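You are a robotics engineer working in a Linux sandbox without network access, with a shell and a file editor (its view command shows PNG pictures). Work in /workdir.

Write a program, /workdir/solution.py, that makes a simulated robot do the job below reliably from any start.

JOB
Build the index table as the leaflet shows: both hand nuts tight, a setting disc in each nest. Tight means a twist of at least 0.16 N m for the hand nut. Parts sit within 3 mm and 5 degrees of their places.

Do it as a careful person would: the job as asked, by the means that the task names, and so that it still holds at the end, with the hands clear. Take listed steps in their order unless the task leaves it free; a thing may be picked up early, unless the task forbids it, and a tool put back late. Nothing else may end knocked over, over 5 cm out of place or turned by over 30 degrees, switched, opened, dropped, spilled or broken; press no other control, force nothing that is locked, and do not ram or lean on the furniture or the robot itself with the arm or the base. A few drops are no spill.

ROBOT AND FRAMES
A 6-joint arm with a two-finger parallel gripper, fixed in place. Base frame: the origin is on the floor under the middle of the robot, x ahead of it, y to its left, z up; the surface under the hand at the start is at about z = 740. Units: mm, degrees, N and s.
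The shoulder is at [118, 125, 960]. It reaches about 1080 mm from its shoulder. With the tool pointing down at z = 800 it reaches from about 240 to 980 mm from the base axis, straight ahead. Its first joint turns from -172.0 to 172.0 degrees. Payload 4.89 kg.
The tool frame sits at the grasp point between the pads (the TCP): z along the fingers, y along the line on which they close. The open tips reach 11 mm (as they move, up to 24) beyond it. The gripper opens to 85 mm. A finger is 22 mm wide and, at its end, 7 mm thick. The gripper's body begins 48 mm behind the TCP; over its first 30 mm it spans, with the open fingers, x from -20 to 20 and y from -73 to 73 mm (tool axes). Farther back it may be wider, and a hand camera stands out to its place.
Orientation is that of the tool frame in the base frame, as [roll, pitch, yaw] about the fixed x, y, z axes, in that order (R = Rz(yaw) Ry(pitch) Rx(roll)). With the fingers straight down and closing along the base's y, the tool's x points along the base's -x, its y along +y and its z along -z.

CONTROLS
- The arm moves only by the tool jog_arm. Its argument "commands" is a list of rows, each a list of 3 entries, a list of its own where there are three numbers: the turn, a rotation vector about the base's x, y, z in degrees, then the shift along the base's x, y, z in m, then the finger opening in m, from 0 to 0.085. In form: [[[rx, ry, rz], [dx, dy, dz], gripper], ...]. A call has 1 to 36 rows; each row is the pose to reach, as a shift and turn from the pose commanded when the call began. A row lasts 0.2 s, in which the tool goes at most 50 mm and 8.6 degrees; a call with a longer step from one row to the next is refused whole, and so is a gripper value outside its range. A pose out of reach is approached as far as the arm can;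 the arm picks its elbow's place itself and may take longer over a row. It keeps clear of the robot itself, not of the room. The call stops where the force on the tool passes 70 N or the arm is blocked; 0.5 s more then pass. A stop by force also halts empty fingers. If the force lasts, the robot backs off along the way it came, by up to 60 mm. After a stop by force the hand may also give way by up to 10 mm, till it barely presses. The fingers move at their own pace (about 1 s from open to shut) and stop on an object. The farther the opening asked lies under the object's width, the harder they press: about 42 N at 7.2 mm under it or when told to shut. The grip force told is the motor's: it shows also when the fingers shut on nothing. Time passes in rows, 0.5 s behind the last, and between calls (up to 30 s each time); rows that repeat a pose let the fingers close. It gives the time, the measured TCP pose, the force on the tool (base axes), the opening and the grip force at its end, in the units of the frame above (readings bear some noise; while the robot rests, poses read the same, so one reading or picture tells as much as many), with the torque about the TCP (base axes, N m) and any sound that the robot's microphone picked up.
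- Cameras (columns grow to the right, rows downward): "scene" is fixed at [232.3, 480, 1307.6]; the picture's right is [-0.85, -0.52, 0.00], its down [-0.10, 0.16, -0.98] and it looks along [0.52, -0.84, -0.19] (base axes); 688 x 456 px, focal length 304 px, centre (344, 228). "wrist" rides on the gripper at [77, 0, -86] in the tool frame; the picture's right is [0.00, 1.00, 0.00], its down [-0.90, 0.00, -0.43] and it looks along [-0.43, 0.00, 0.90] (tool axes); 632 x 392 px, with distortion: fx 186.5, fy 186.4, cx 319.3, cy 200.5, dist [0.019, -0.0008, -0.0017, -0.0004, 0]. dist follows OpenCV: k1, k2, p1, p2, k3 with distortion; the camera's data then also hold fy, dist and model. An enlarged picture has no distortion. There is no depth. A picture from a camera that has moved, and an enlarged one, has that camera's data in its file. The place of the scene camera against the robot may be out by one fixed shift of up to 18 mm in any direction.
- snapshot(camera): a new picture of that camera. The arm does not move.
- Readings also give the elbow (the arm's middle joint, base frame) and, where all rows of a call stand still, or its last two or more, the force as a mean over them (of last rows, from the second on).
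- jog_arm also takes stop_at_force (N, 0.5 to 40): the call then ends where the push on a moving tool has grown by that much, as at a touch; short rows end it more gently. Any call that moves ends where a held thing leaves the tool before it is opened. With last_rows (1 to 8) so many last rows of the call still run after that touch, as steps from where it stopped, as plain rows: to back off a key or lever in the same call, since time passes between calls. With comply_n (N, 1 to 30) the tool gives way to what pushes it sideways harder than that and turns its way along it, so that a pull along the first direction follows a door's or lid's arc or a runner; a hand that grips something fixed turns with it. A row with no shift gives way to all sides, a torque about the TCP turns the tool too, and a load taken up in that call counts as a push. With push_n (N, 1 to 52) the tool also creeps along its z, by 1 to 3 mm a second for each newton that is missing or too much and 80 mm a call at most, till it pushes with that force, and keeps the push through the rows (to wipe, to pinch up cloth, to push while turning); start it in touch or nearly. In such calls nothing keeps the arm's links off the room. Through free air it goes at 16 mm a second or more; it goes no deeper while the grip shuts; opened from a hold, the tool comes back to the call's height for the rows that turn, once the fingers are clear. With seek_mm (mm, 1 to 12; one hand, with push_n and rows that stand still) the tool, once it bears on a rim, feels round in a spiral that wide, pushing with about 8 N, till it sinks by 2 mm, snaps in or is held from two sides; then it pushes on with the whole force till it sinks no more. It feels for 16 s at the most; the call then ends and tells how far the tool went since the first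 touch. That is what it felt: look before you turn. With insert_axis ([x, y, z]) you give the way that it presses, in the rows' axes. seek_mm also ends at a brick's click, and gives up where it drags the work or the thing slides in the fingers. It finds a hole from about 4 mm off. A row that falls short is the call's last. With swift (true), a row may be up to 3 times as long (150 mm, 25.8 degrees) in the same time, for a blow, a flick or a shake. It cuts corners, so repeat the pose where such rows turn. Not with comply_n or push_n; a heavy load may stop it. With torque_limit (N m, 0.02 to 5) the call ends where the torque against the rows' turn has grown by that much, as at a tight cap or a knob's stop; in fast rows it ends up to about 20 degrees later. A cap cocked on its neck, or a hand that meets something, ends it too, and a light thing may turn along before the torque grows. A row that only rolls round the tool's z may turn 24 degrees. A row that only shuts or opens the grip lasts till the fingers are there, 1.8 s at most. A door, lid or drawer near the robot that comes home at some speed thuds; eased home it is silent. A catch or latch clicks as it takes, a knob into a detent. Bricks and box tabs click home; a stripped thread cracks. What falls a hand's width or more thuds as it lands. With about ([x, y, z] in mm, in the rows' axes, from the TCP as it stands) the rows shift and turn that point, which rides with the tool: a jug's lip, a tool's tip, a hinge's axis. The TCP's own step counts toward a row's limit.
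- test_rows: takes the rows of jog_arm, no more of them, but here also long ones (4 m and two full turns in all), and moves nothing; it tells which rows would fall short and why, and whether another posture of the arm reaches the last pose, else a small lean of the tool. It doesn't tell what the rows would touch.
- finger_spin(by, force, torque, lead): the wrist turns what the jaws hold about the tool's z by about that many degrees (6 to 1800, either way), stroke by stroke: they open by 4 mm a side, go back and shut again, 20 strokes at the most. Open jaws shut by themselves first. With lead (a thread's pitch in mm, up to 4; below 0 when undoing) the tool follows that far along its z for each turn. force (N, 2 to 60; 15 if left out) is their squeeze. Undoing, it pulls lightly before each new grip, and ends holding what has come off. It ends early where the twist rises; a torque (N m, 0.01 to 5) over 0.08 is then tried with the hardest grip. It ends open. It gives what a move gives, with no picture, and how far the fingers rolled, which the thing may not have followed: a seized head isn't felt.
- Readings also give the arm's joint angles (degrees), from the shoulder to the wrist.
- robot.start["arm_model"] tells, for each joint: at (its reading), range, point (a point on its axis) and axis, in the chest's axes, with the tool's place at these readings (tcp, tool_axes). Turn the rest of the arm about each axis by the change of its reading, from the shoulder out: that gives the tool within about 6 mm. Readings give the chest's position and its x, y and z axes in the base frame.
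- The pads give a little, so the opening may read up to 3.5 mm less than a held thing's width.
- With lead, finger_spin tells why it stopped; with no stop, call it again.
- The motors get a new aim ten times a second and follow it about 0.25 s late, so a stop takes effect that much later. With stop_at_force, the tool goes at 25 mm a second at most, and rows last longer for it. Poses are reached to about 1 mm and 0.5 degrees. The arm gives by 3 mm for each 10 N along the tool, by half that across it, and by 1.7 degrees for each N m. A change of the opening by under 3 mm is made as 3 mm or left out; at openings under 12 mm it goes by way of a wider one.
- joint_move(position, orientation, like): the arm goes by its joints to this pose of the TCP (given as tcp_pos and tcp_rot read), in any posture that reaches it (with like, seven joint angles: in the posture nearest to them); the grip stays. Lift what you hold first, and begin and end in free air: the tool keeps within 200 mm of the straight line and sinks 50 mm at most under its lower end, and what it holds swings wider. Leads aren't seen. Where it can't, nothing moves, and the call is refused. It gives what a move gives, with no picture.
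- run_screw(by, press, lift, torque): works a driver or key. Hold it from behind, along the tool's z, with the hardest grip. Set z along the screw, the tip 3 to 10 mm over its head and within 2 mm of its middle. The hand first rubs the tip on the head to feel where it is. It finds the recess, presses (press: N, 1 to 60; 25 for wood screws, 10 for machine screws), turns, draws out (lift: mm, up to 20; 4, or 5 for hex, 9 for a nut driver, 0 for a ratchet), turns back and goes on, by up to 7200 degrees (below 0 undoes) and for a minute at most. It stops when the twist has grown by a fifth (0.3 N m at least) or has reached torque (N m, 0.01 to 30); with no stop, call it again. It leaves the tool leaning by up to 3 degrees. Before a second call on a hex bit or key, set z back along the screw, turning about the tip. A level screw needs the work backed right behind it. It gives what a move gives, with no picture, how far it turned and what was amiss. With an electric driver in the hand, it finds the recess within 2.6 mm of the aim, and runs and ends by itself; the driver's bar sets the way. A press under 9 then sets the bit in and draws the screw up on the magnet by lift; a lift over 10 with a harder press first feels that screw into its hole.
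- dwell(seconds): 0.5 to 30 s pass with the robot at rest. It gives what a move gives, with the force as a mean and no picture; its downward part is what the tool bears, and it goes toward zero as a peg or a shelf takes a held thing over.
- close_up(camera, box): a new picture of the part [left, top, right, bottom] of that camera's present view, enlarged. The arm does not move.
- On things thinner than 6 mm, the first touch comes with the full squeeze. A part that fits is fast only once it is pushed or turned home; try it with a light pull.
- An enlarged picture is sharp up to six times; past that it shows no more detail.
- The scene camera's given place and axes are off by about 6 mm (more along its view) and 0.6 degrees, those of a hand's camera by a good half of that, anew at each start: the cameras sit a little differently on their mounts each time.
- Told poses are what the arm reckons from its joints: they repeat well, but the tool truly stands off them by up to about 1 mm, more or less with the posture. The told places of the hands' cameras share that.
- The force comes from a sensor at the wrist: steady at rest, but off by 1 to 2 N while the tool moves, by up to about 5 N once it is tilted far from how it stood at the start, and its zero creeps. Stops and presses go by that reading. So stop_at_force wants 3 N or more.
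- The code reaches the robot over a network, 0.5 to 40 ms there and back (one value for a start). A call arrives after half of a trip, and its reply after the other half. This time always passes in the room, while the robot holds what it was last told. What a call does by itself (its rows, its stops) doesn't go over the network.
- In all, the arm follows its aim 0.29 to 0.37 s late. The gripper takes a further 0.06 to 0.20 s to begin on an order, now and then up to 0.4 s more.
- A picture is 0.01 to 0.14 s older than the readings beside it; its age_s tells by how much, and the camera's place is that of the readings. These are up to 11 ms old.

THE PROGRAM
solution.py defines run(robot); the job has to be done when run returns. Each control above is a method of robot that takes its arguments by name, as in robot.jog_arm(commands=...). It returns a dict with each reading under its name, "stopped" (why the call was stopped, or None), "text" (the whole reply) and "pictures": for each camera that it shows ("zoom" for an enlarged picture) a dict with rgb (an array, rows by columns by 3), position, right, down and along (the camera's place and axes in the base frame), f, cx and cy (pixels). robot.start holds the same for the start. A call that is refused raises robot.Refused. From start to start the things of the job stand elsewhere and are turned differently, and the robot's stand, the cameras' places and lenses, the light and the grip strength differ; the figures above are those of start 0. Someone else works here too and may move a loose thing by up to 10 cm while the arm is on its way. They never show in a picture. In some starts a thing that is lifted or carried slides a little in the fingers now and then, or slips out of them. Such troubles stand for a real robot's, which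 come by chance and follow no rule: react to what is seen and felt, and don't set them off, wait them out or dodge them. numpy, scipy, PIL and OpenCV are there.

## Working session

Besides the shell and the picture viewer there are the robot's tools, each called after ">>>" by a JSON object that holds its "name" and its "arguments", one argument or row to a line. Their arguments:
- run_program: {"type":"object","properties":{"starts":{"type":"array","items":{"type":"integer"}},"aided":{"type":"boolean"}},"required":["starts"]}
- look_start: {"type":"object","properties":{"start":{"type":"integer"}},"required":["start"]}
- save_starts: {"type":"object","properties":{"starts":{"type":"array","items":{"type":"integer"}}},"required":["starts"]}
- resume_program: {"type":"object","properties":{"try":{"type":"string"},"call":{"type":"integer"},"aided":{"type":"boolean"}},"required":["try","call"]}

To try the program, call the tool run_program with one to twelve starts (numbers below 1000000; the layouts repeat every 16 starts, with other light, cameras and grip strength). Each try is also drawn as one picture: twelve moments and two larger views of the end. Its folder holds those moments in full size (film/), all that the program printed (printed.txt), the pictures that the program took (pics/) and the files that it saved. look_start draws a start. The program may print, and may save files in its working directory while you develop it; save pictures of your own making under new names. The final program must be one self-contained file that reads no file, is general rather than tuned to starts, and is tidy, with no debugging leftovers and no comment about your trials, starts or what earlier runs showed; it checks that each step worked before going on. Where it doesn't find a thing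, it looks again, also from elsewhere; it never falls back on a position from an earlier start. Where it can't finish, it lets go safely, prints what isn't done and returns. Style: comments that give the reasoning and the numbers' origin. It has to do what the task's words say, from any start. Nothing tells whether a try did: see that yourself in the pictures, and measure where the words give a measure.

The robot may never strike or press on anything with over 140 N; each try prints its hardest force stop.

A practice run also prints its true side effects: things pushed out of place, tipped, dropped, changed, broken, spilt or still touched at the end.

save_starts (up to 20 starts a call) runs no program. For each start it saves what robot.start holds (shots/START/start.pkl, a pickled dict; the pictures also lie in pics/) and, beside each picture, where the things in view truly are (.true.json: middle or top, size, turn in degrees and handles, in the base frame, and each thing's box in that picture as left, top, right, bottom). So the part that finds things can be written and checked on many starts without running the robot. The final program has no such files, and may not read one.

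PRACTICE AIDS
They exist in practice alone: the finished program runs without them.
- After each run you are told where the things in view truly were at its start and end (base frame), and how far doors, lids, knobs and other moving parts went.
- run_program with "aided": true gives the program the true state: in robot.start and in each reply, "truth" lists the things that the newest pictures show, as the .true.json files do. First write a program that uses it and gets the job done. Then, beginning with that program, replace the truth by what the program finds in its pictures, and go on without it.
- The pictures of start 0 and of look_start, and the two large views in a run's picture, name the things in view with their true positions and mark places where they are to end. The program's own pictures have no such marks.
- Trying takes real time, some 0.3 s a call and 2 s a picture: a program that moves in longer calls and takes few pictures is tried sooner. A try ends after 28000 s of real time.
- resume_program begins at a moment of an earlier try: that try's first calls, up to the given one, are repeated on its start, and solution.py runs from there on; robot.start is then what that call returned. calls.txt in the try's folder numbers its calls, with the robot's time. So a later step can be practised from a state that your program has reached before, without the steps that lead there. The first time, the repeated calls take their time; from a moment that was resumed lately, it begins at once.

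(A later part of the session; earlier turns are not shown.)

```bash
cd /workdir && cat src/e_job.py
```

```text
# ---------------------------------------------------------------------------- the steps

HOVER = 55.0          # the TCP's height over a thing's top for a close picture
PALM = 48.0           # the gripper's body begins this far behind the TCP
BACK, FORTH = -38, 54  # leans, a quarter turn apart, at which camera and gripper stay clear of the table
TIGHT = 0.225         # the 0.16 N m asked for, plus the thread's own friction and the sensor's noise

# `seat` gives the part's pose at the end; the top of what it goes onto stands `entry` higher.
Step = namedtuple("Step", "name kind seat entry")


@dataclass
class Grip:
    """How a thing lies in the hand."""
    thing: Thing
    offset: np.ndarray      # its foot in the tool frame
    spin: float             # its yaw less the hand's
    lean: float             # the hand's lean at which it is level

    def foot(self, hand):
        return hand.tcp + hand.axes @ self.offset

    def hand_at(self, foot, yaw):
        hand = Hand(foot, yaw, self.lean)
        return hand.moved(-hand.axes @ self.offset)


def planned_grip(thing, yaw, lean):
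    kind = thing.kind
    if lean == 0:
        return Grip(thing, (kind.tips + fingertip(kind.width)) * UP, thing.pose[3] - yaw, 0.0)
    # Leaning, the tips' lower corner goes deepest; the pads touch the part 6 mm along the tips from it.
    tips = (kind.tips if kind.width < kind.radius or kind is NUT else 2.5) + 6 * np.sin(np.radians(lean))
    offset = np.array([-5, 0, fingertip(kind.width)]) - tips * Hand(None, yaw, lean).axes[2]
    return Grip(thing, offset, thing.pose[3] - yaw, lean)


def jaws(kind, play):
    return min(85.0, kind.width + play)


class Job:
    def __init__(self, robot):
        self.arm = Arm(robot)
        self.bench = Bench(self.arm)
        self.grip = None
        self.shunned = []       # hand yaws at which the present part couldn't be gripped

    def built(self, kind):
        return [t for t in self.bench.built if t.kind is kind]

    def look_at(self, thing, margin):
        kind = thing.kind
        return self.arm.look_at(thing.at(0.6 * kind.height * UP), max(kind.radius, kind.height / 2 + 10) + margin)

    def held(self):
        """The held thing, with its pose as the arm's reading and the grip tell it."""
        grip, axes = self.grip, self.arm.axes
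        turned = axes @ Hand(None, -grip.spin, grip.lean).axes.T
        yaw = bearing(turned[:, 0])
        grip.thing.pose = np.r_[self.arm.tcp + axes @ grip.offset, yaw, turn_of(turned @ turn(-yaw * UP))[:2]]
        return grip.thing

    def note_grip(self, thing, pose):
        axes = self.arm.axes
        lean = np.degrees(np.arcsin(attitude(pose)[:, 2] @ axes[:, 0]))
        offset = (pose[:3] - self.arm.tcp) @ axes * [1, 0, 1]       # the fingers centre it
        self.grip = Grip(thing, offset, pose[3] - bearing(axes[:, 1]) - 90, lean)

    # ---- choosing how to hold a part

    def unease(self, hand, opening, cloud):
        """What speaks against a pose: little clearance above all, then a wound-up wrist."""
        if not hand.reachable():
            return np.inf
        gaps = self.bench.clearances(hand, opening, cloud)
        return sum(max(0, 25 - gap) + 5 * max(0, 6 - gap) for gap in gaps) + abs(hand.posture()[2]) / 40

    def placing(self, grip, seat, cloud):
        """The best hand yaw to set a part down with, and what speaks against it."""
        kind = grip.thing.kind
        period = kind.period if kind.period > 45 else 15        # nuts and round parts may sit at any yaw
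        yaws = seat[3] - grip.spin + np.arange(0, 360, period)
        hands = [grip.hand_at(seat[:3], yaw) for yaw in yaws]
        costs = np.array([self.unease(hand, jaws(kind, 12), cloud) for hand in hands])
        if kind in (DRIVER, PULLEY):        # the camera has to see the driver's nose
            costs += np.abs(wrap(yaws - seat[3])) / 10
        if kind is PULLEY:                  # the wrist needs a quarter turn in hand
            costs += [max(0, abs(hand.posture()[2]) - 110) / 2 for hand in hands]
        return yaws[costs.argmin()], costs.min()

    def choose_grip(self, thing, seat):
        """The best grip that the arm reaches, upright if it can be.  Returns the hand's yaw and the grip."""
        kind, cloud = thing.kind, self.bench.cloud(but=thing)
        # The pads lie best on two lobes of a nut.
        yaws = thing.pose[3] + 22.5 + np.arange(0, 360, 45 if kind is NUT else 7.5)
        for lean in (0, *range(10, 51, 5)):
            options = []
            for yaw in yaws:
                grip = planned_grip(thing, yaw, lean)
                hand = grip.hand_at(thing.pose[:3], yaw)
                if hand.moved((HOVER + 15) * UP).reachable():
                    cost = self.unease(hand, jaws(kind, 18), cloud) + abs(self.arm.hand.turn_to(hand)) / 200
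                    cost += sum(max(0, 40 - abs(wrap(yaw - other, 180))) for other in self.shunned)
                    if kind.period > 45 and lean == 0:
                        cost += self.placing(grip, seat, cloud)[1]
                    options.append((cost, yaw, grip))
            cost, yaw, grip = min(options, key=lambda o: o[0], default=(np.inf, 0, None))
            if cost < np.inf:
                return yaw, grip
        self.bench.refuted.append(thing)
        raise Setback(f"the {kind.name} lies out of reach")

    # ---- picking up and setting down

    def sight(self, thing, reach, yaws=None):
        """Measures a loose part from where the hand is, and sees whether it lies upside down."""
        view, solids = self.look_at(thing, reach + 5), self.bench.solids(but=thing)
        pose, share = locate(view, thing.kind, thing.pose, reach, yaws, solids)
        found = Thing(thing.kind, pose)
        if thing.kind.flipped:
            pose, other = locate(view, thing.kind.flipped, thing.pose, reach, None, solids)
            if other > max(share + 0.1, SURE):
                found, share = Thing(thing.kind.flipped, pose), other
        if share < FOUND:
            self.bench.refuted.append(thing)
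            raise Setback(f"the {thing.kind.name} isn't where it was")
        thing.kind, thing.pose = found.kind, found.pose

    def reach_for(self, hand):
        if not self.arm.feel(hand, 7):
            self.shunned.append(hand.yaw)
            raise Setback("the fingers met something on the way down")

    def grasp(self, width):
        arm = self.arm
        arm.set_opening(0.0)
        if abs(arm.width - width) > 3.5:
            self.shunned.append(arm.hand.yaw)
            raise Setback("the grip failed")
        arm.holding = width

    def pick(self, thing, seat):
        arm, bench, kind = self.arm, self.bench, thing.kind
        yaw, grip = self.choose_grip(thing, seat)
        arm.opening = 85.0
        hand = grip.hand_at(thing.pose[:3], yaw)
        bench.travel(hand.moved((thing.pose[2] + kind.height + HOVER - hand.tcp[2]) * UP), floor=40)
        self.sight(thing, 15)
        if thing.kind is not kind:
            self.stand_up(thing)
            raise Setback(f"the {kind.name} lay upside down")
        pose = thing.pose
        if kind.period:
            yaw += wrap(pose[3] - grip.spin - yaw, kind.period)
        hand = grip.hand_at(pose[:3], yaw)
        arm.opening = jaws(kind, 18)
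        arm.move(hand.moved((kind.height - kind.tips + 12) * UP), step=15, rest=2)
        self.reach_for(hand)
        thing.pose, share = locate(self.look_at(thing, 8), kind, pose, 4, [0], bench.solids(but=thing))
        if share < FOUND or apart(pose, thing.pose) > 3:
            self.shunned.append(yaw)
            raise Setback(f"the {kind.name} isn't between the fingers")
        self.grasp(kind.width)
        self.note_grip(thing, thing.pose)

    def turning_grips(self, thing):
        """The ways to grip a fallen part: the hand, the width, and the part's kind and grip when it is set down."""
        kind, after = thing.kind, thing.kind.turned
        if after.turned:        # upside down
            ways = [(spin, BACK, FORTH) for spin in np.arange(22.5, 360, 45)]
        else:
            ways = [(spin + half, *leans) for spin in range(0, 360, kind.period)
                    for half, leans in ((0, (BACK, FORTH)), (180, (FORTH, BACK)))]
            # Where neither is within reach, it is taken by its faces and first brought nearer.
            ways += [(spin, lean, lean) for spin in (90, 270) for lean in (0, 25, 50)]
        for spin, lean, last in ways:
            then, width = (kind, after.height) if lean == last else (after, kind.width)
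            # The part's middle lies near the corner of the pads that is lowest while the part is flat.
            pad = np.array([-5 * np.sign(lean if after.turned else last), 0, fingertip(width) - 3])
            hand = Hand(thing.at(kind.height / 2 * UP), thing.pose[3] + spin, lean)
            tcp = hand.tcp - hand.axes @ pad
            corner = min((tcp + hand.axes @ [x, 0, fingertip(width)])[2] for x in (-11, 11))
            tcp[2] += max(0, thing.pose[2] + 2.5 - corner)
            foot = (hand.tcp - tcp) @ hand.axes - then.height / 2 * hand._replace(lean=last).axes[2]
            yield hand._replace(tcp=tcp), width, then, Grip(thing, foot, -spin * (lean == last), last)

    def stand_up(self, thing):
        """Stands a fallen part up by quarter turns: the hand takes it leaning one way, and sets it down leaning
        the other."""
        arm, bench = self.arm, self.bench
        for _ in range(4):
            if not thing.kind.turned:
                return
            # Seen along its axis, a part on its side shows its place best.
            hand = Hand(thing.at((thing.kind.height + HOVER) * UP), thing.pose[3], 0.0)
            arm.opening = 85.0
            bench.travel(bench.vantage(hand.moved(yaw=180 * (abs(hand.posture()[2]) > 150))), floor=60)
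            self.sight(thing, 20, np.arange(-15, 16, 3))
            cloud = bench.cloud(but=thing)
            cost, hand, width, then, grip = min(
                ((self.unease(hand, width + 16, cloud) + self.unease(hand.moved(45 * UP), width + 16, cloud)
                  + 100 * (then is thing.kind), hand, width, then, grip)
                 for hand, width, then, grip in self.turning_grips(thing)), key=lambda o: o[0])
            if cost == np.inf:
                raise Setback(f"the {then.name} lies out of reach")
            arm.opening = width + 16
            bench.travel(hand.moved(45 * UP))
            self.reach_for(hand)
            self.grasp(width)
            thing.kind, self.grip = then, grip
            arm.move(hand.moved(45 * UP))
            self.set_down(space=100)
            arm.move(arm.hand.moved(45 * UP), step=15)
        raise Setback(f"the {thing.kind.name} couldn't be stood up")

    def carry(self, foot, yaw):
        floor = 10 + max(t.kind.height for t in self.bench.loose)     # any of them may have been moved into the way
        self.bench.travel(self.grip.hand_at(foot, yaw), self.grip, floor)

    def withdraw(self, step):
        """Draws the held part straight up if it is on its post or peg.  Returns whether it came free."""
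        seat, pose = step.seat(), self.held().pose
        rise = seat[2] + step.entry + 5 - pose[2]
        return apart(pose, seat) > 8 or rise < 1 or self.arm.feel(self.arm.hand.moved(rise * UP), 15)

    def release(self):
        thing, self.grip = self.held(), None
        self.arm.set_opening(jaws(thing.kind, 12))
        return thing

    def set_down(self, space=40):
        """Sets the held part on the table, where it can be gripped upright."""
        arm, grip = self.arm, self.grip
        spot, cloud = self.bench.free_spot(self.held(), space), self.bench.cloud(but=grip.thing)
        grip.lean = np.clip(grip.lean, BACK, FORTH)
        hands = [grip.hand_at(spot, arm.hand.yaw + change) for change in range(-180, 180, 15)]
        yaw = min(hands, key=lambda h: self.unease(h, jaws(grip.thing.kind, 12), cloud) + abs(arm.hand.turn_to(h)) / 10).yaw
        self.carry(spot + 28 * UP, yaw)
        arm.feel(grip.hand_at(spot - 3 * UP, yaw), 5)
        thing = self.release()
        thing.pose = level(np.r_[thing.pose[:2], spot[2]], thing.pose[3])

    # ---- putting on

    def check_work(self):
        """Measures the bed anew, as tightening a nut or someone else may have moved it."""
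        work, hiding = self.bench.assembly(), self.held().solids()
        view = self.arm.look_at(work.at(30 * UP), 150)
        seen = view.sees(work.edges()[0], [*hiding, *work.solids()])
        if seen.sum() < 30:       # a held wheel can hide nearly all of it
            return
        visible = Kind("assembly", [], work.kind.solids, [work.kind.edges[seen]], period=360)
        pose, share = fit([view], visible, work.pose, [3, 3, 0, 1, 0, 0], (3, 2, 1.2, 0.8, 0.8), hiding)
        if share < 0.3:
            raise Setback("the bed isn't where it was")
        # One picture is good to about 1 mm, so a shift as small as that is only partly believed.
        belief = 1.0 if apart(pose, work.pose) > 2 else 0.35 * (seen.sum() > 100)
        self.bench.move_bed(work.pose + belief * (pose - work.pose))

    def check_grip(self):
        """Measures the held part, which may have slid in the fingers."""
        thing = self.held()
        kind, view, yaws = thing.kind, self.look_at(thing, 12), np.arange(-14, 15, 2)
        pose, share = locate(view, kind, thing.pose, 4, yaws)
        free, _ = refine([view], kind, pose)
        # One picture tells the height less well than the grip did, so only a clear change is believed.
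        askew = False
        if share < 0.55 or apart(pose, thing.pose) > 1.5 or abs(free[2] - pose[2]) > 1.3 or tilt(free - pose) > 1.5:
            tries = [locate(view, kind, thing.pose + level(drop * UP), 10, yaws) for drop in np.arange(-12, 5, 1.5)]
            pose, share = max((refine([view], kind, pose) for pose, _ in tries), key=lambda f: f[1])
            askew = tilt(pose - thing.pose) > 2.5
            pose, share = locate(view, kind, np.r_[pose[:4], thing.pose[4:]], 1, [0])
        if askew or share < FOUND + 0.1:
            raise Setback(f"the {kind.name} lies askew in the fingers")
        self.note_grip(thing, pose)

    def lower(self, height):
        """Lowers the held part to 2.5 mm under a height, or until it bears, giving way sideways to the post.
        Returns how far above that height its foot is."""
        self.arm.feel(self.arm.hand.moved((height - 2.5 - self.held().pose[2]) * UP), 7, comply_n=2.5)
        return self.held().pose[2] - height

    def thread_on(self, seat, entry, yaw, rest):
        """Lowers the held part to `rest` over its seat, and returns how far above the seat it came to bear.
        Where it catches on a rim, a post's tip or its shoulder, the hand feels round for the way in."""
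        arm = self.arm
        arm.move(self.grip.hand_at(seat[:3] + (entry + 3) * UP, yaw), step=15)
        gap = self.lower(seat[2] + rest) + rest
        for _ in range(4):
            if gap < min(entry - 2, 12):        # squares, the lock disc and threads stop a part 7 to 10 mm short
                return gap
            arm.send([arm.hand] * 3, push_n=6, seek_mm=5)
            gap = self.held().pose[2] - seat[2]
        raise Setback(f"the {self.grip.thing.kind.name} didn't go on")

    def rock_home(self, seat, yaw, gap, step):
        """Tries yaws to either side until a wheel drops past the lock disc or over the square."""
        arm, off = self.arm, 0
        for k in (0, 1, -1, 2, -2, 3, -3, 4, -4):
            if gap < 3:
                break
            off = k * step
            arm.move(arm.hand.moved(2 * UP)._replace(yaw=yaw + off), rest=0)
            gap = self.lower(seat[2])
        if gap >= 3:
            raise Setback(f"the {self.grip.thing.kind.name} didn't go home")
        if off:
            arm.roll(-off, 0.4, torque_limit=0.15)

    def key_pulley(self, seat, gap):
        """The pulley's square socket can't be seen, so it is turned under a light push until it drops."""
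        arm, rocks = self.arm, 0
        way = 1 if arm.hand.posture()[2] > 0 else -1
        for _ in range(32):
            if gap < 2.5:
                return
            arm.roll(7.5 * way, 1.3, push_n=4)
            before, gap = gap, self.held().pose[2] - seat[2]
            # On the square's lead-in the pulley takes the driver along, so there it is rocked instead.
            rocks = 4 if gap < before - 1.2 else max(0, rocks - 1)
            if rocks:
                way = -way
            if abs(arm.hand.posture()[2]) > 160:
                way = 1 if arm.hand.posture()[2] > 0 else -1
        raise Setback("the pulley didn't drop onto its square")

    def driver_error(self):
        """How far the driver's pin points beside the stripe, or None if it isn't seen."""
        bench, driver = self.bench, self.built(DRIVER)[0]
        view, solids = self.arm.look_at(driver.at(np.array([15, 0, 15])), 80), bench.solids(but=driver)
        pose, _ = locate(view, DRIVER, driver.pose, 0, None, solids)
        pose, share = fit([view], DRIVER, pose, [1, 1, 2, 3, 1, 1], (1.5, 1, 0.6, 0.6), solids)
        if share < FOUND:
            return None
        driver.pose[3] = pose[3]
        return wrap(pose[3] - bench.bed.pose[3])

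    def aim_driver(self):
        """Turns the driver by the held pulley.  The square's play swallows the first two or three degrees."""
        for _ in range(7):
            self.held()
            error = self.driver_error()
            if error is None or abs(error) < 1.2:
                return
            self.arm.follow([self.arm.hand.moved(yaw=-np.clip(error, -60, 60))], turn_step=3)

    def true_driver(self):
        """The driver turns freely on its post, so a nut or a finger may have dragged it off the stripe."""
        arm, bench, pulley = self.arm, self.bench, self.built(PULLEY)[0]
        foot = pulley.pose[:3].copy()
        grip = planned_grip(pulley, pulley.pose[3], 0)
        yaw, _ = self.placing(grip, level(foot, bench.bed.pose[3]), bench.cloud(but=pulley))
        for attempt in range(5):
            try:
                arm.opening = jaws(PULLEY, 16)
                bench.travel(grip.hand_at(foot + (60 + 10 * attempt) * UP, yaw))
                error = self.driver_error()
                if error is not None and abs(error) < 2.2:
                    return
                if error is not None:
                    self.reach_for(grip.hand_at(foot, yaw))
                    self.grasp(PULLEY.width)
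                    self.grip = grip
                    self.aim_driver()
            except Setback as setback:
                print(f"turning the driver: {setback}")
            self.grip, pulley.pose = None, level(foot)
            arm.set_opening(jaws(PULLEY, 12))
        print("The driver's pin wasn't seen to point to the stripe.")

    def tighten(self, seat):
        """Runs the nut down in strokes of whole lobes, so that each new grip finds the lobes as they were."""
        arm, zero, axis = self.arm, 0.02, self.arm.hand.tcp[:2]
        arm.holding = None
        for _ in range(16):
            # A torque stop comes a row late, so the last turns are slow.
            speed = 23 if self.held().pose[2] - seat[2] > 3 else 11.5
            ran = arm.roll(-45 * ((165 - arm.hand.posture()[2]) // 45), speed, push_n=4, torque_limit=0.1)
            if not ran and self.pull_tight(zero):
                if self.held().pose[2] - seat[2] > 4:
                    raise GiveUp("the nut binds before it is home")
                return
            height = max(arm.tcp[2], seat[2] + self.grip.offset[2])
            arm.set_opening(jaws(NUT, 13))
            arm.roll(45 * ((165 + arm.hand.posture()[2]) // 45), 23)
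            arm.move(arm.hand._replace(tcp=np.r_[axis, height]), rest=0)
            zero += (arm.reading["wrist_torque"][2] - zero) / 3
            arm.set_opening(0.0)
            if abs(arm.width - NUT.width) > 3.5:
                raise Setback("the nut came off its post")
        raise Setback("the nut doesn't get tight")

    def pull_tight(self, zero):
        """Turns on in small steps, as far as the wrist goes, until two readings in a row show the twist."""
        arm, last = self.arm, 0.0
        for _ in range(20):
            if arm.hand.posture()[2] > 169:
                break
            arm.follow([arm.hand.moved(yaw=-1.5 if last > TIGHT else -3)], rest=2)
            twist = arm.reading["wrist_torque"][2] - zero
            if min(twist, last) > TIGHT:
                return True
            last = twist
        return False

    def inspect(self, thing, seat):
        """Looks at a part that has been let go of; it has to lie on its seat."""
        arm, bench, kind = self.arm, self.bench, thing.kind
        height = max(seat[2] + kind.height + HOVER, bench.table + STAR_POST[2] + 40)
        arm.move(arm.hand.moved((height - arm.hand.tcp[2]) * UP), step=25, rest=0)
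        arm.opening = 85.0
        arm.follow([arm.hand], rest=2)
        thing.pose = seat.copy()
        view, solids = self.look_at(thing, 10), bench.solids(but=thing)
        pose, share = locate(view, kind, seat, 5, None if kind is NUT else np.arange(-12, 13, 1.5), solids)
        pose, share = max((pose, share), refine([view], kind, pose, solids), key=lambda f: f[1])
        if share < FOUND or not sits(kind, pose, seat):
            raise Setback(f"the {kind.name} doesn't sit right")
        thing.pose[3] = pose[3]

    def put_on(self, thing, step):
        """Takes a part from wherever it lies to its seat."""
        arm, kind = self.arm, step.kind
        self.stand_up(thing)
        on_post = apart(thing.pose, step.seat()) < 3
        aslant = tilt(thing.pose) > 3 or (thing.pose[2] > self.bench.table + 3 and not on_post)
        self.pick(thing, step.seat())
        if not (kind is NUT and on_post):       # a nut may have caught its thread
            if not self.withdraw(step):
                raise Setback(f"the {kind.name} is stuck on its post")
            if aslant or self.grip.lean > 5:
                self.set_down()
                self.pick(thing, step.seat())
            yaw, _ = self.placing(self.grip, step.seat(), self.bench.cloud(but=thing))
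            self.carry(step.seat()[:3] + (step.entry + 14) * UP, yaw)
            self.check_work()
            self.check_grip()
            seat = step.seat()
            if kind.period > 45:
                yaw += wrap(seat[3] - self.grip.spin - yaw, kind.period)
            # The palm would meet the post before a bush is down, so the bush slides the last few mm.
            rest = max(0.0, step.entry + 5 - PALM - self.grip.offset[2])
            gap = self.thread_on(seat, step.entry, yaw, rest)
            if kind is PULLEY:
                self.key_pulley(seat, gap)
                self.aim_driver()
            elif kind in (STAR, DIAL):
                self.rock_home(seat, yaw, gap, 0.8 if kind is STAR else 1.5)
            elif kind is not NUT and gap > rest + 3:
                raise Setback(f"the {kind.name} stuck on the way down")
        if kind is NUT:
            self.tighten(step.seat())
        self.release()
        self.inspect(thing, step.seat())

    def let_go(self, step):
        """After a setback: a held part goes back onto the table; empty fingers open and rise."""
        if self.arm.holding and self.withdraw(step):
            self.set_down()
        else:
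            if self.grip:
                self.held()
            self.grip = None
            self.arm.set_opening(max(self.arm.width, jaws(step.kind, 14)))
        self.bench.rise()

    def do(self, step):
        """One step, with a fresh look round after each setback."""
        bench, kind = self.bench, step.kind
        self.shunned, thing, trouble = [], None, None
        for _ in range(12):
            try:
                if trouble:
                    self.let_go(step)
                if trouble or bench.missing(kind):
                    bench.look_again(kind, thing.pose if thing else step.seat(), step.seat())
                # What lies on the bed is in the way of the others, so it comes first.
                thing = min((t for t in bench.loose if t.kind.name == kind.name), default=None,
                            key=lambda t: apart(t.pose, bench.bed.pose) - 1000 * (t.pose[2] > bench.table + 3))
                if not thing:
                    raise GiveUp(f"no {kind.name} was found")
                if thing.kind is kind and kind is not NUT and sits(kind, thing.pose, step.seat()):
                    thing.pose = np.r_[step.seat()[:3], thing.pose[3], 0, 0]
                else:
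                    self.put_on(thing, step)
                bench.loose.remove(thing)
                bench.built.append(thing)
                return
            except Setback as setback:
                trouble = str(setback)
                print(f"{step.name}: {trouble}")
        raise GiveUp(trouble)

    def steps(self):
        bed = self.bench.bed

        def on_post(name, kind, post, height):
            return Step(name, kind, lambda: level(bed.at(np.r_[post[:2], height]), bed.pose[3]), post[2] - height)

        def on_peg(k):
            return lambda: level(self.built(DIAL)[0].at(PEG_CIRCLE * heading(CORNERS[k]) + 8 * UP))

        def in_nest(k):
            return lambda: self.built(NEST)[k].pose + level(11.7 * UP)

        # Each seat's height is the sum of what lies under it; the nuts bear on the posts' shoulders.
        return [on_post("tall bush", TALL_BUSH, STAR_POST, 17), on_post("short bush", SHORT_BUSH, DRIVER_POST, 17),
                on_post("driver wheel", DRIVER, DRIVER_POST, 27), on_post("star wheel", STAR, STAR_POST, 33),
                on_post("toothed pulley", PULLEY, DRIVER_POST, 58), on_post("hand nut on the driver post", NUT, DRIVER_POST, 78.5),
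                on_post("dial plate", DIAL, STAR_POST, 57), on_post("hand nut on the star post", NUT, STAR_POST, 83.5),
                *[Step(f"disc nest {k + 1}", NEST, on_peg(k), 8) for k in range(4)],
                *[Step(f"setting disc {k + 1}", DISC, in_nest(k), 4.3) for k in range(4)]]

    def give_up(self, step):
        """Leaves the hand empty and clear.  A part that can't be taken to a free spot is lowered till it bears."""
        try:
            self.let_go(step)
        except (Setback, GiveUp):
            if self.arm.holding:
                self.arm.feel(self.arm.hand.moved(-150 * UP), 5)
            self.arm.set_opening(jaws(step.kind, 14))
            self.bench.rise()

    def build(self):
        self.bench.begin()
        steps = self.steps()
        for k, step in enumerate(steps):
            try:
                self.do(step)
            except GiveUp as reason:
                print(f"Not done ({reason}):", ", ".join(s.name for s in steps[k:]))
                self.give_up(step)
                return
            if step.kind is NUT or step is steps[-1]:
                self.true_driver()
        self.bench.rise()
        print("All steps are done.")


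def sits(kind, pose, seat):
    """Whether a measured pose is that of the seat, to half of what the task allows."""
    turned = abs(wrap(pose[3] - seat[3], kind.period)) if kind.period > 45 else 0
    return apart(pose, seat) < 1.8 and abs(pose[2] - seat[2]) < 2 and tilt(pose) < 3 and turned < (15 if kind is DRIVER else 3.5)


def run(robot):
    try:
        Job(robot).build()
    except (GiveUp, Setback) as reason:
        print("Not done:", reason)
```

```bash
cd /workdir && cat src/z_dev.py mk.sh; echo ------; cat dev/t6.py; echo -----; cat dev/rv.py; echo ----; cat dev/x_drop.py; echo ----; cat dev/last.py; cat dev/lg.sh
```

```text
# ---- development logging
import pickle as _pk, sys as _sys, traceback as _tb
np.set_printoptions(precision=2, suppress=True, linewidth=200)
_LOG = open('dev.txt', 'w', buffering=1); _V = []; _N = [0]
def _log(*a): print(*a, file=_LOG)
_print = print
def print(*a, **k):
    _print(*a, **k)
    if 'file' not in k: _print('>>>', *a, file=_LOG)
def _who():
    f = _sys._getframe(2); n = []
    while f and len(n) < 2:
        if f.f_code.co_name not in ('follow', 'move', 'feel', 'look_at', 'enlarge', '_send', '_enl', '_loc', '<lambda>', 'locate', '<genexpr>', 'roll'): n.append(f.f_code.co_name)
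        f = f.f_back
    return '<'.join(n)
_s0 = Arm.send
def _send(self, hands, **o):
    _N[0] += 1
    try: return _s0(self, hands, **o)
    finally:
        r = self.reading; h = hands[-1]
        _log('#%d t=%.1f %s n=%d p=%s y=%.1f l=%.1f e=%s r=%s F=%s T=%s w=%.1f %s %s' % (_N[0], r['time_s'], _who(), len(hands), np.round(self.tcp, 1), wrap(h.yaw), h.lean, np.round(self.tcp - h.tcp, 1), np.round(turn_of(self.axes @ h.axes.T), 1), r['contact_force'], r['wrist_torque'], r['gripper_width'], (r['stopped'] or '')[8:60], [l[:80] for l in r['text'].split('\n') if any(w in l.lower() for w in ('sound', 'heard', 'thud', 'click', 'crack'))] or ''))
Arm.send = _send
_e0 = Arm.enlarge
def _enl(self, box):
    _N[0] += 1; v = _e0(self, box); v.n = _N[0]; _V.append((_N[0], _who(), v.tcp, v.tool, v.opening, self.mount.copy())); _log('#%d picture %s' % (_N[0], _who())); return v
Arm.enlarge = _enl
_f0 = fit; _F = []; _H = []
def fit(views, kind, pose, spread, windows, solids=()):
    x, q = _f0(views, kind, pose, spread, windows, solids)
    c = _sys._getframe(1).f_code.co_name
    if c == 'identify': _H.append((q, kind, x.copy()))
    elif c not in ('locate', 'find_bed', 'refine'):
        _log('   fit', c, kind.name, 'q=%.2f' % q, 'x', x, 'd', x - pose); _F.append((getattr(views[-1], 'n', 0), kind.name, np.array(pose), x.copy(), q, list(solids)))
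    return x, q
_l0 = locate
def locate(view, kind, pose, reach, yaws=None, solids=()):
    x, q = _l0(view, kind, pose, reach, yaws, solids)
    c = _sys._getframe(1).f_code.co_name
    if c != 'take_stock' and reach != 10:
        _log('   locate', c, kind.name, 'q=%.2f' % q, 'x', x, 'd', (x - pose)[:4]); _F.append((view.n, kind.name, np.array(pose), x.copy(), q, list(solids)))
    return x, q
_rf0 = refine
def refine(views, kind, pose, solids=()):
    x, q = _rf0(views, kind, pose, solids); c = _sys._getframe(1).f_code.co_name
    if c != '<genexpr>': _log('   refine', c, kind.name, 'q=%.2f' % q, 'x', x, 'd', x - pose)
    return x, q
_t0 = Bench.take_stock
def _ts(self, views):
    _t0(self, views); _log('   stock missing', [k.name for k in PARTS if self.missing(k)], [(t.kind.name, *np.round(t.pose[:2]).tolist()) for t in self.loose], 'strays', [np.round(s[:2]).tolist() for s in self.strays])
    cv2.imwrite('map%d.png' % _N[0], np.dstack([np.uint8(self.bare) * 200, np.uint8(np.clip(self.room, 0, 255)), np.uint8(self.room < 0) * 255]))
Bench.take_stock = _ts
def _way(k): return 'up' if not k.turned else 'flipped' if k.turned.turned else 'side'
_h0 = Bench.identify; _I = []
def _hunt(self, views, kind, middle, seat, tt):
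    _H.clear(); s, t = _h0(self, views, kind, middle, seat, tt)
    _I.append(([v.n for v in views], kind.name, middle, seat, tt, self.table, self.bed.pose.copy(), [(t.kind.name, t.pose.copy()) for t in self.built + self.loose]))
    _log('>>> hunt #%d at' % views[0].n, np.round(middle[:2]), 'best %.2f' % s, *((_way(t.kind), np.round(t.pose - level(self.table * UP))) if t else ()))
    return s, t
Bench.identify = _hunt
_r0 = run
def run(robot):
    try: _r0(robot)
    finally: _pk.dump((_V, _F), open('views.pkl', 'wb')); _pk.dump(_I, open('hunts.pkl', 'wb'))
#!/bin/bash
cd /workdir; cat src/[a-e]_*.py > dev/sol.py; cp dev/sol.py solution.py
[ "$1" = final ] || cat src/z_dev.py >> solution.py
python3 -c "import ast;ast.parse(open('solution.py').read())" && (python3 -m pyflakes dev/sol.py 2>/dev/null; wc -l dev/sol.py)
------
from rv import *
def way(k): return 'up' if not k.turned else 'flipped' if k.turned.turned else 'side'
for run,ns in (('023_start32',(100,119,179,300)),('023_start36',(-1,)),('023_start39',(-1,))):
    L,V,F=views(run)
    for n in ns:
        n=V[n][0] if n<0 else n; pr=[f for f in F if f[0]==n][0][2]
        print(run,n,[round(float(locate(L[n],k,pr,15)[1]),2) for k in (PULLEY,PULLEY.flipped)], refine([L[n]],PULLEY.flipped,locate(L[n],PULLEY.flipped,pr,15)[0]))
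class FA: pass
def bench(run,F,table=None):
    b=Bench.__new__(Bench); cal=[f for f in F if f[1]=='bed plate'][0][3]
    b.bed=Thing(BED,cal[:6].copy()); b.table=cal[2]; b.loose=[]; b.built=[]; b.refuted=[]; return b
import sol
f0=sol.fit; H=[]
def fit2(views,kind,*a):
    x,q=f0(views,kind,*a); H.append((q,kind,x)); return x,q
sol.fit=fit2
for run,ns,kind,mid,true in (('023_start34',(147,149,151),SHORT_BUSH,(437,-498),(319,-493)),('023_start35',(83,85,87),SHORT_BUSH,(508,-631),(507,-632)),('023_start33',(362,364,366),NEST,(590,-510),(632,-532))):
    L,V,F=views(run); b=bench(run,F); vs=[L[n] for n in ns]; H.clear()
    import time; t0=time.time()
    s,t=b.identify(vs,kind,np.r_[mid,b.table],np.r_[mid,0,0,0,0],L[ns[-1]+1].table_tint())
    print(run,round(s,2),way(t.kind),t.pose,'%.1fs'%(time.time()-t0),[v.sees(np.array([[*true,b.table+15]]))[0] for v in vs])
    for q,k,x in sorted([h for h in H if apart(h[2],np.array(true))<12],key=lambda h:-h[0])[:6]: print('   ',round(q,2),way(k),x,b.possible(Thing(k,x)))
-----
"""Load views of a run."""
import pickle, json, glob, sys, numpy as np, cv2
sys.path.insert(0,'/workdir/dev')
from sol import *
np.set_printoptions(precision=2, suppress=True, linewidth=200)
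def views(run):
    d='/workdir/runs/'+run
    V,F=pickle.load(open(d+'/views.pkl','rb'))
    files=sorted(glob.glob(d+'/pics/*_zoom.png'),key=lambda f:int(f.split('/')[-1].split('_')[0]))
    assert len(files)==len(V),(len(files),len(V))
    class L(dict):
        def __missing__(s,n):
            k=[v[0] for v in V].index(n); f=files[k]; j=json.load(open(f[:-3]+'json'))
            j['rgb']=cv2.imread(f)[:,:,::-1].copy()
            s[n]=View(j,*V[k][2:5],np.r_[V[k][5],0,0][:8]); s[n].who=V[k][1]; return s[n]
    return L(),V,F
KINDS={k.name:k for k in (*PARTS,BED)}
def draw(v,things,solids=(),col=(0,255,0)):
    im=np.ascontiguousarray(v.rgb[:,:,::-1]).copy()
    for t in things:
        p,_=t.edges(); s=v.sees(p,[*solids,*t.solids()])
        for u in v.project(p[s]): cv2.circle(im,(int(round(u[0]*8)),int(round(u[1]*8))),10,col,-1,cv2.LINE_AA,3)
    return im
----

# ---- fault injection: lets a part go on its way to its seat
_RNG = [None]; _DROP = [None]; _DONE = set()
_p0 = Job.put_on
def _put(self, thing, step):
    if _RNG[0] is None: _RNG[0] = np.random.default_rng(int(self.arm.wide.rgb.sum()))
    _DROP[0] = None
    if step.name not in _DONE and _RNG[0].random() < _P.get(step.kind.name, 0.3): _DROP[0] = (step.seat(), _RNG[0].uniform(0, 120))
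    _DONE.add(step.name)
    try: _p0(self, thing, step)
    finally: _DROP[0] = None
Job.put_on = _put
_s1 = Arm.send
def _send(self, hands, **o):
    if _DROP[0] and self.holding and _who() == 'travel<carry' and apart(hands[-1].tcp, _DROP[0][0]) < 8:
        seat, d = _DROP[0]; _DROP[0] = None
        k = next((k for k, h in enumerate(hands) if apart(h.tcp, seat) < d + 40), len(hands) - 1)
        hands = (hands + hands[-1:] * 3)[:min(36, k + 4)]
        real = self.robot.jog_arm; w = min(85, self.holding + 14) / 1000; self.holding = None
        class R:
            Refused = self.robot.Refused
            def jog_arm(s, commands, **o): return real(commands=[[a, b, w if i >= k else c] for i, (a, b, c) in enumerate(commands)], **o)
        robot, self.robot = self.robot, R()
        try: _s1(self, hands, **o)
        finally: self.robot = robot
        raise Setback('injected drop at %d mm' % d)
    return _s1(self, hands, **o)
Arm.send = _send
_P = {'tall bush': .35, 'short bush': .35, 'driver wheel': .2, 'star wheel': .2, 'toothed pulley': .35, 'hand nut': .3, 'dial plate': .2, 'disc nest': .2, 'setting disc': .2}
----
# last.py out run:n[:x,y,z] ... : crops of pictures round a point
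from rv import *
out=[]
for a in sys.argv[1:]:
    run,n,*p=a.split(':'); L,V,F=views(run)
    ns=[v[0] for v in V]; n=ns[int(n)] if int(n)<0 else int(n); v=L[n]
    im=np.ascontiguousarray(v.rgb[:,:,::-1]); h,w=im.shape[:2]
    if p:
        x=np.array(eval(p[0]),float); u=v.project(x); r=int(max(30,55*v.scale(x)))
        im=cv2.getRectSubPix(im,(2*r,2*r),tuple(map(float,u)))
    else: im=im[:,w//2-h//2:w//2+h//2]
    im=cv2.resize(im,(310,310),interpolation=cv2.INTER_CUBIC); cv2.putText(im,'%s #%d'%(run[-2:],n),(3,14),0,0.5,(255,0,255)); out.append(im)
while len(out)%5: out.append(out[0]*0)
cv2.imwrite('/tmp/m.png',np.vstack([np.hstack(out[k:k+5]) for k in range(0,len(out),5)]))
#!/bin/bash
# lg.sh run from to : compact log between call numbers
awk -v a=$2 -v b=$3 '/^#/{n=substr($1,2)+0} n>=a&&n<=b' /workdir/runs/$1/dev.txt | grep -v " picture \|travel<overview" | sed -E 's/ r=\[[^]]*\]//; s/ +/ /g; s/in row ([0-9]+): the ([a-z]+).*/STOP\1 \2/; s/ l=-?0\.[0-9]//; s/ t=[0-9.]+//' | cut -c1-${4:-150}
```

View /workdir/pics/leaflet.png

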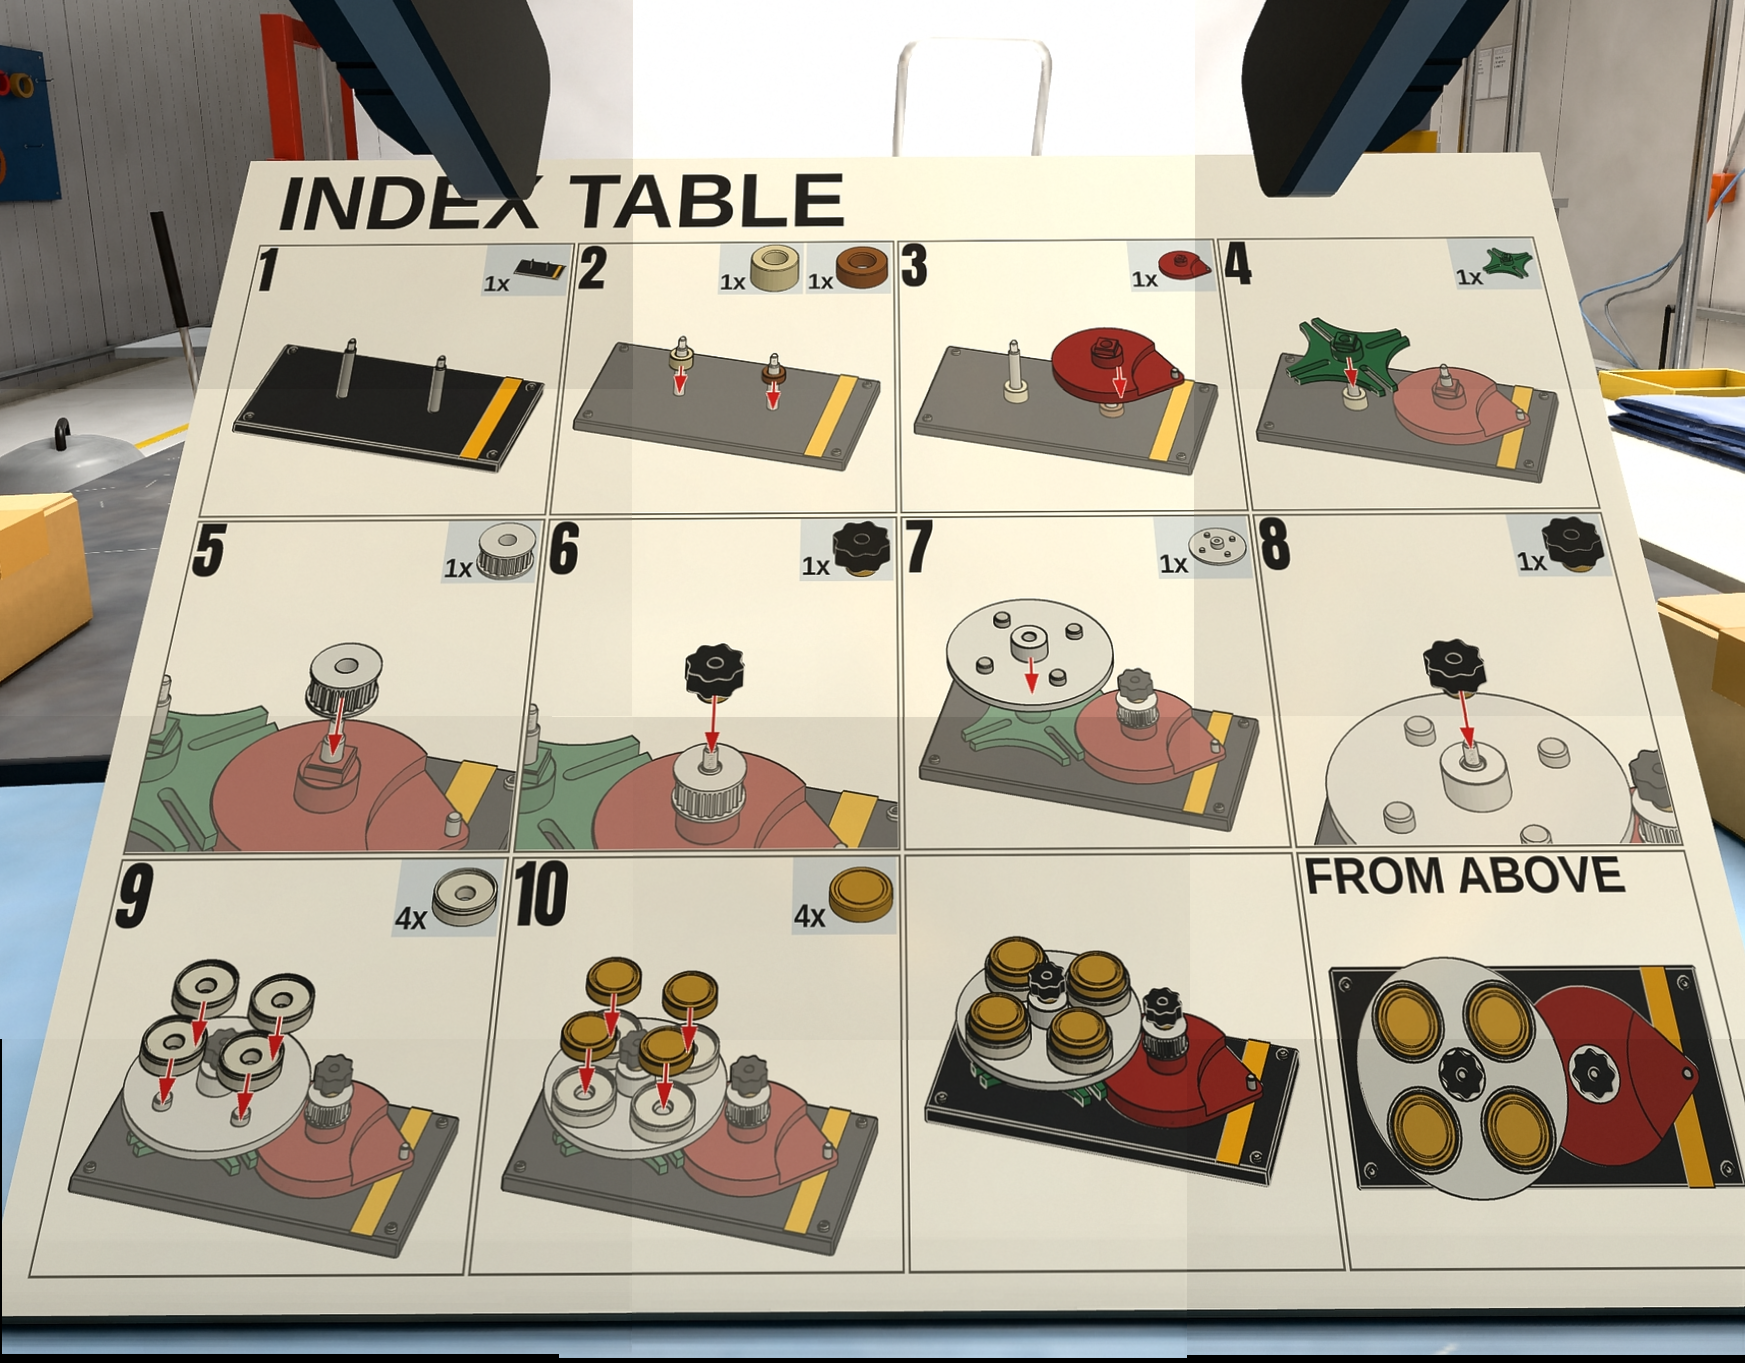

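```bash
cd /workdir && ./mk.sh && cd dev && time python3 t6.py && python3 last.py 023_start34:147:319,-493,750 023_start34:149:319,-493,750 023_start34:151:319,-493,750 023_start35:83:507,-632,750 023_start35:85:507,-632,750 023_start35:87:507,-632,750 023_start32:100 023_start32:119 023_start32:179 023_start32:300 023_start33:362:632,-532,790 023_start33:364:632,-532,790 023_start33:366:632,-532,790
```

```text
1550 dev/sol.py
023_start32 100 [0.98, 0.27] (array([ 619.21, -665.98,  744.12,    0.  ,   -2.25,   -0.14]), np.float32(0.52574))
023_start32 119 [0.72, 0.68] (array([ 668.21, -617.38,  740.31,    0.  ,    0.26,    1.64]), np.float32(0.8045446))
023_start32 179 [0.72, 0.7] (array([ 403.14, -472.12,  739.93,    0.  ,    1.43,    0.28]), np.float32(0.7774805))
023_start32 300 [0.67, 0.72] (array([ 400.69, -474.43,  740.04,    0.  ,    1.44,    0.69]), np.float32(0.81533754))
023_start36 192 [0.24, 0.75] (array([ 362.33, -469.26,  740.23,    0.  ,    1.66,    0.73]), np.float32(0.8045327))
023_start39 122 [0.26, 0.76] (array([ 312.84, -445.06,  740.3 ,    0.  ,   -0.1 ,   -0.24]), np.float32(0.75912005))
023_start34 0.47 up [ 512.59 -422.37  763.93    0.      0.      0.  ] 17.0s [np.True_, np.True_, np.True_]
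    0.37 up [ 322.62 -487.98  746.5     0.     -7.92    1.29] True
    0.3 up [ 323.05 -488.56  745.58    0.      0.      0.  ] True
023_start35 0.34 up [ 506.85 -631.94  744.93    0.      0.      0.  ] 17.3s [np.True_, np.True_, np.True_]
    0.34 up [ 506.53 -632.27  745.08    0.     -2.56    1.58] True
    0.34 up [ 506.85 -631.94  744.93    0.      0.      0.  ] True
    0.3 up [ 502.62 -626.83  746.45    0.      0.      0.  ] True
    0.26 up [ 501.99 -625.24  752.23    0.      1.09    1.01] True
    0.24 up [ 500.99 -622.93  740.37    0.      0.52    3.46] True
    0.21 up [ 499.98 -623.24  739.91    0.      0.      0.  ] True
023_start33 0.69 flipped [ 536.51 -554.59  800.08    0.      0.      0.  ] 26.4s [np.True_, np.True_, np.True_]
    0.69 flipped [ 632.26 -532.7   805.55    0.     -9.39   -3.98] True
    0.67 flipped [ 631.74 -529.43  805.17    0.      3.68   -1.34] True
    0.63 up [ 632.41 -532.4   810.27    0.     -9.67   -5.84] True
    0.62 up [ 632.36 -532.54  810.47    0.     -9.8    -5.79] True
    0.6 flipped [ 631.23 -530.04  805.21    0.      0.      0.  ] True
    0.57 flipped [ 630.9  -530.02  806.19    0.      0.      0.  ] True
real	1m3.169s
user	0m58.091s
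sys	0m6.525s
```

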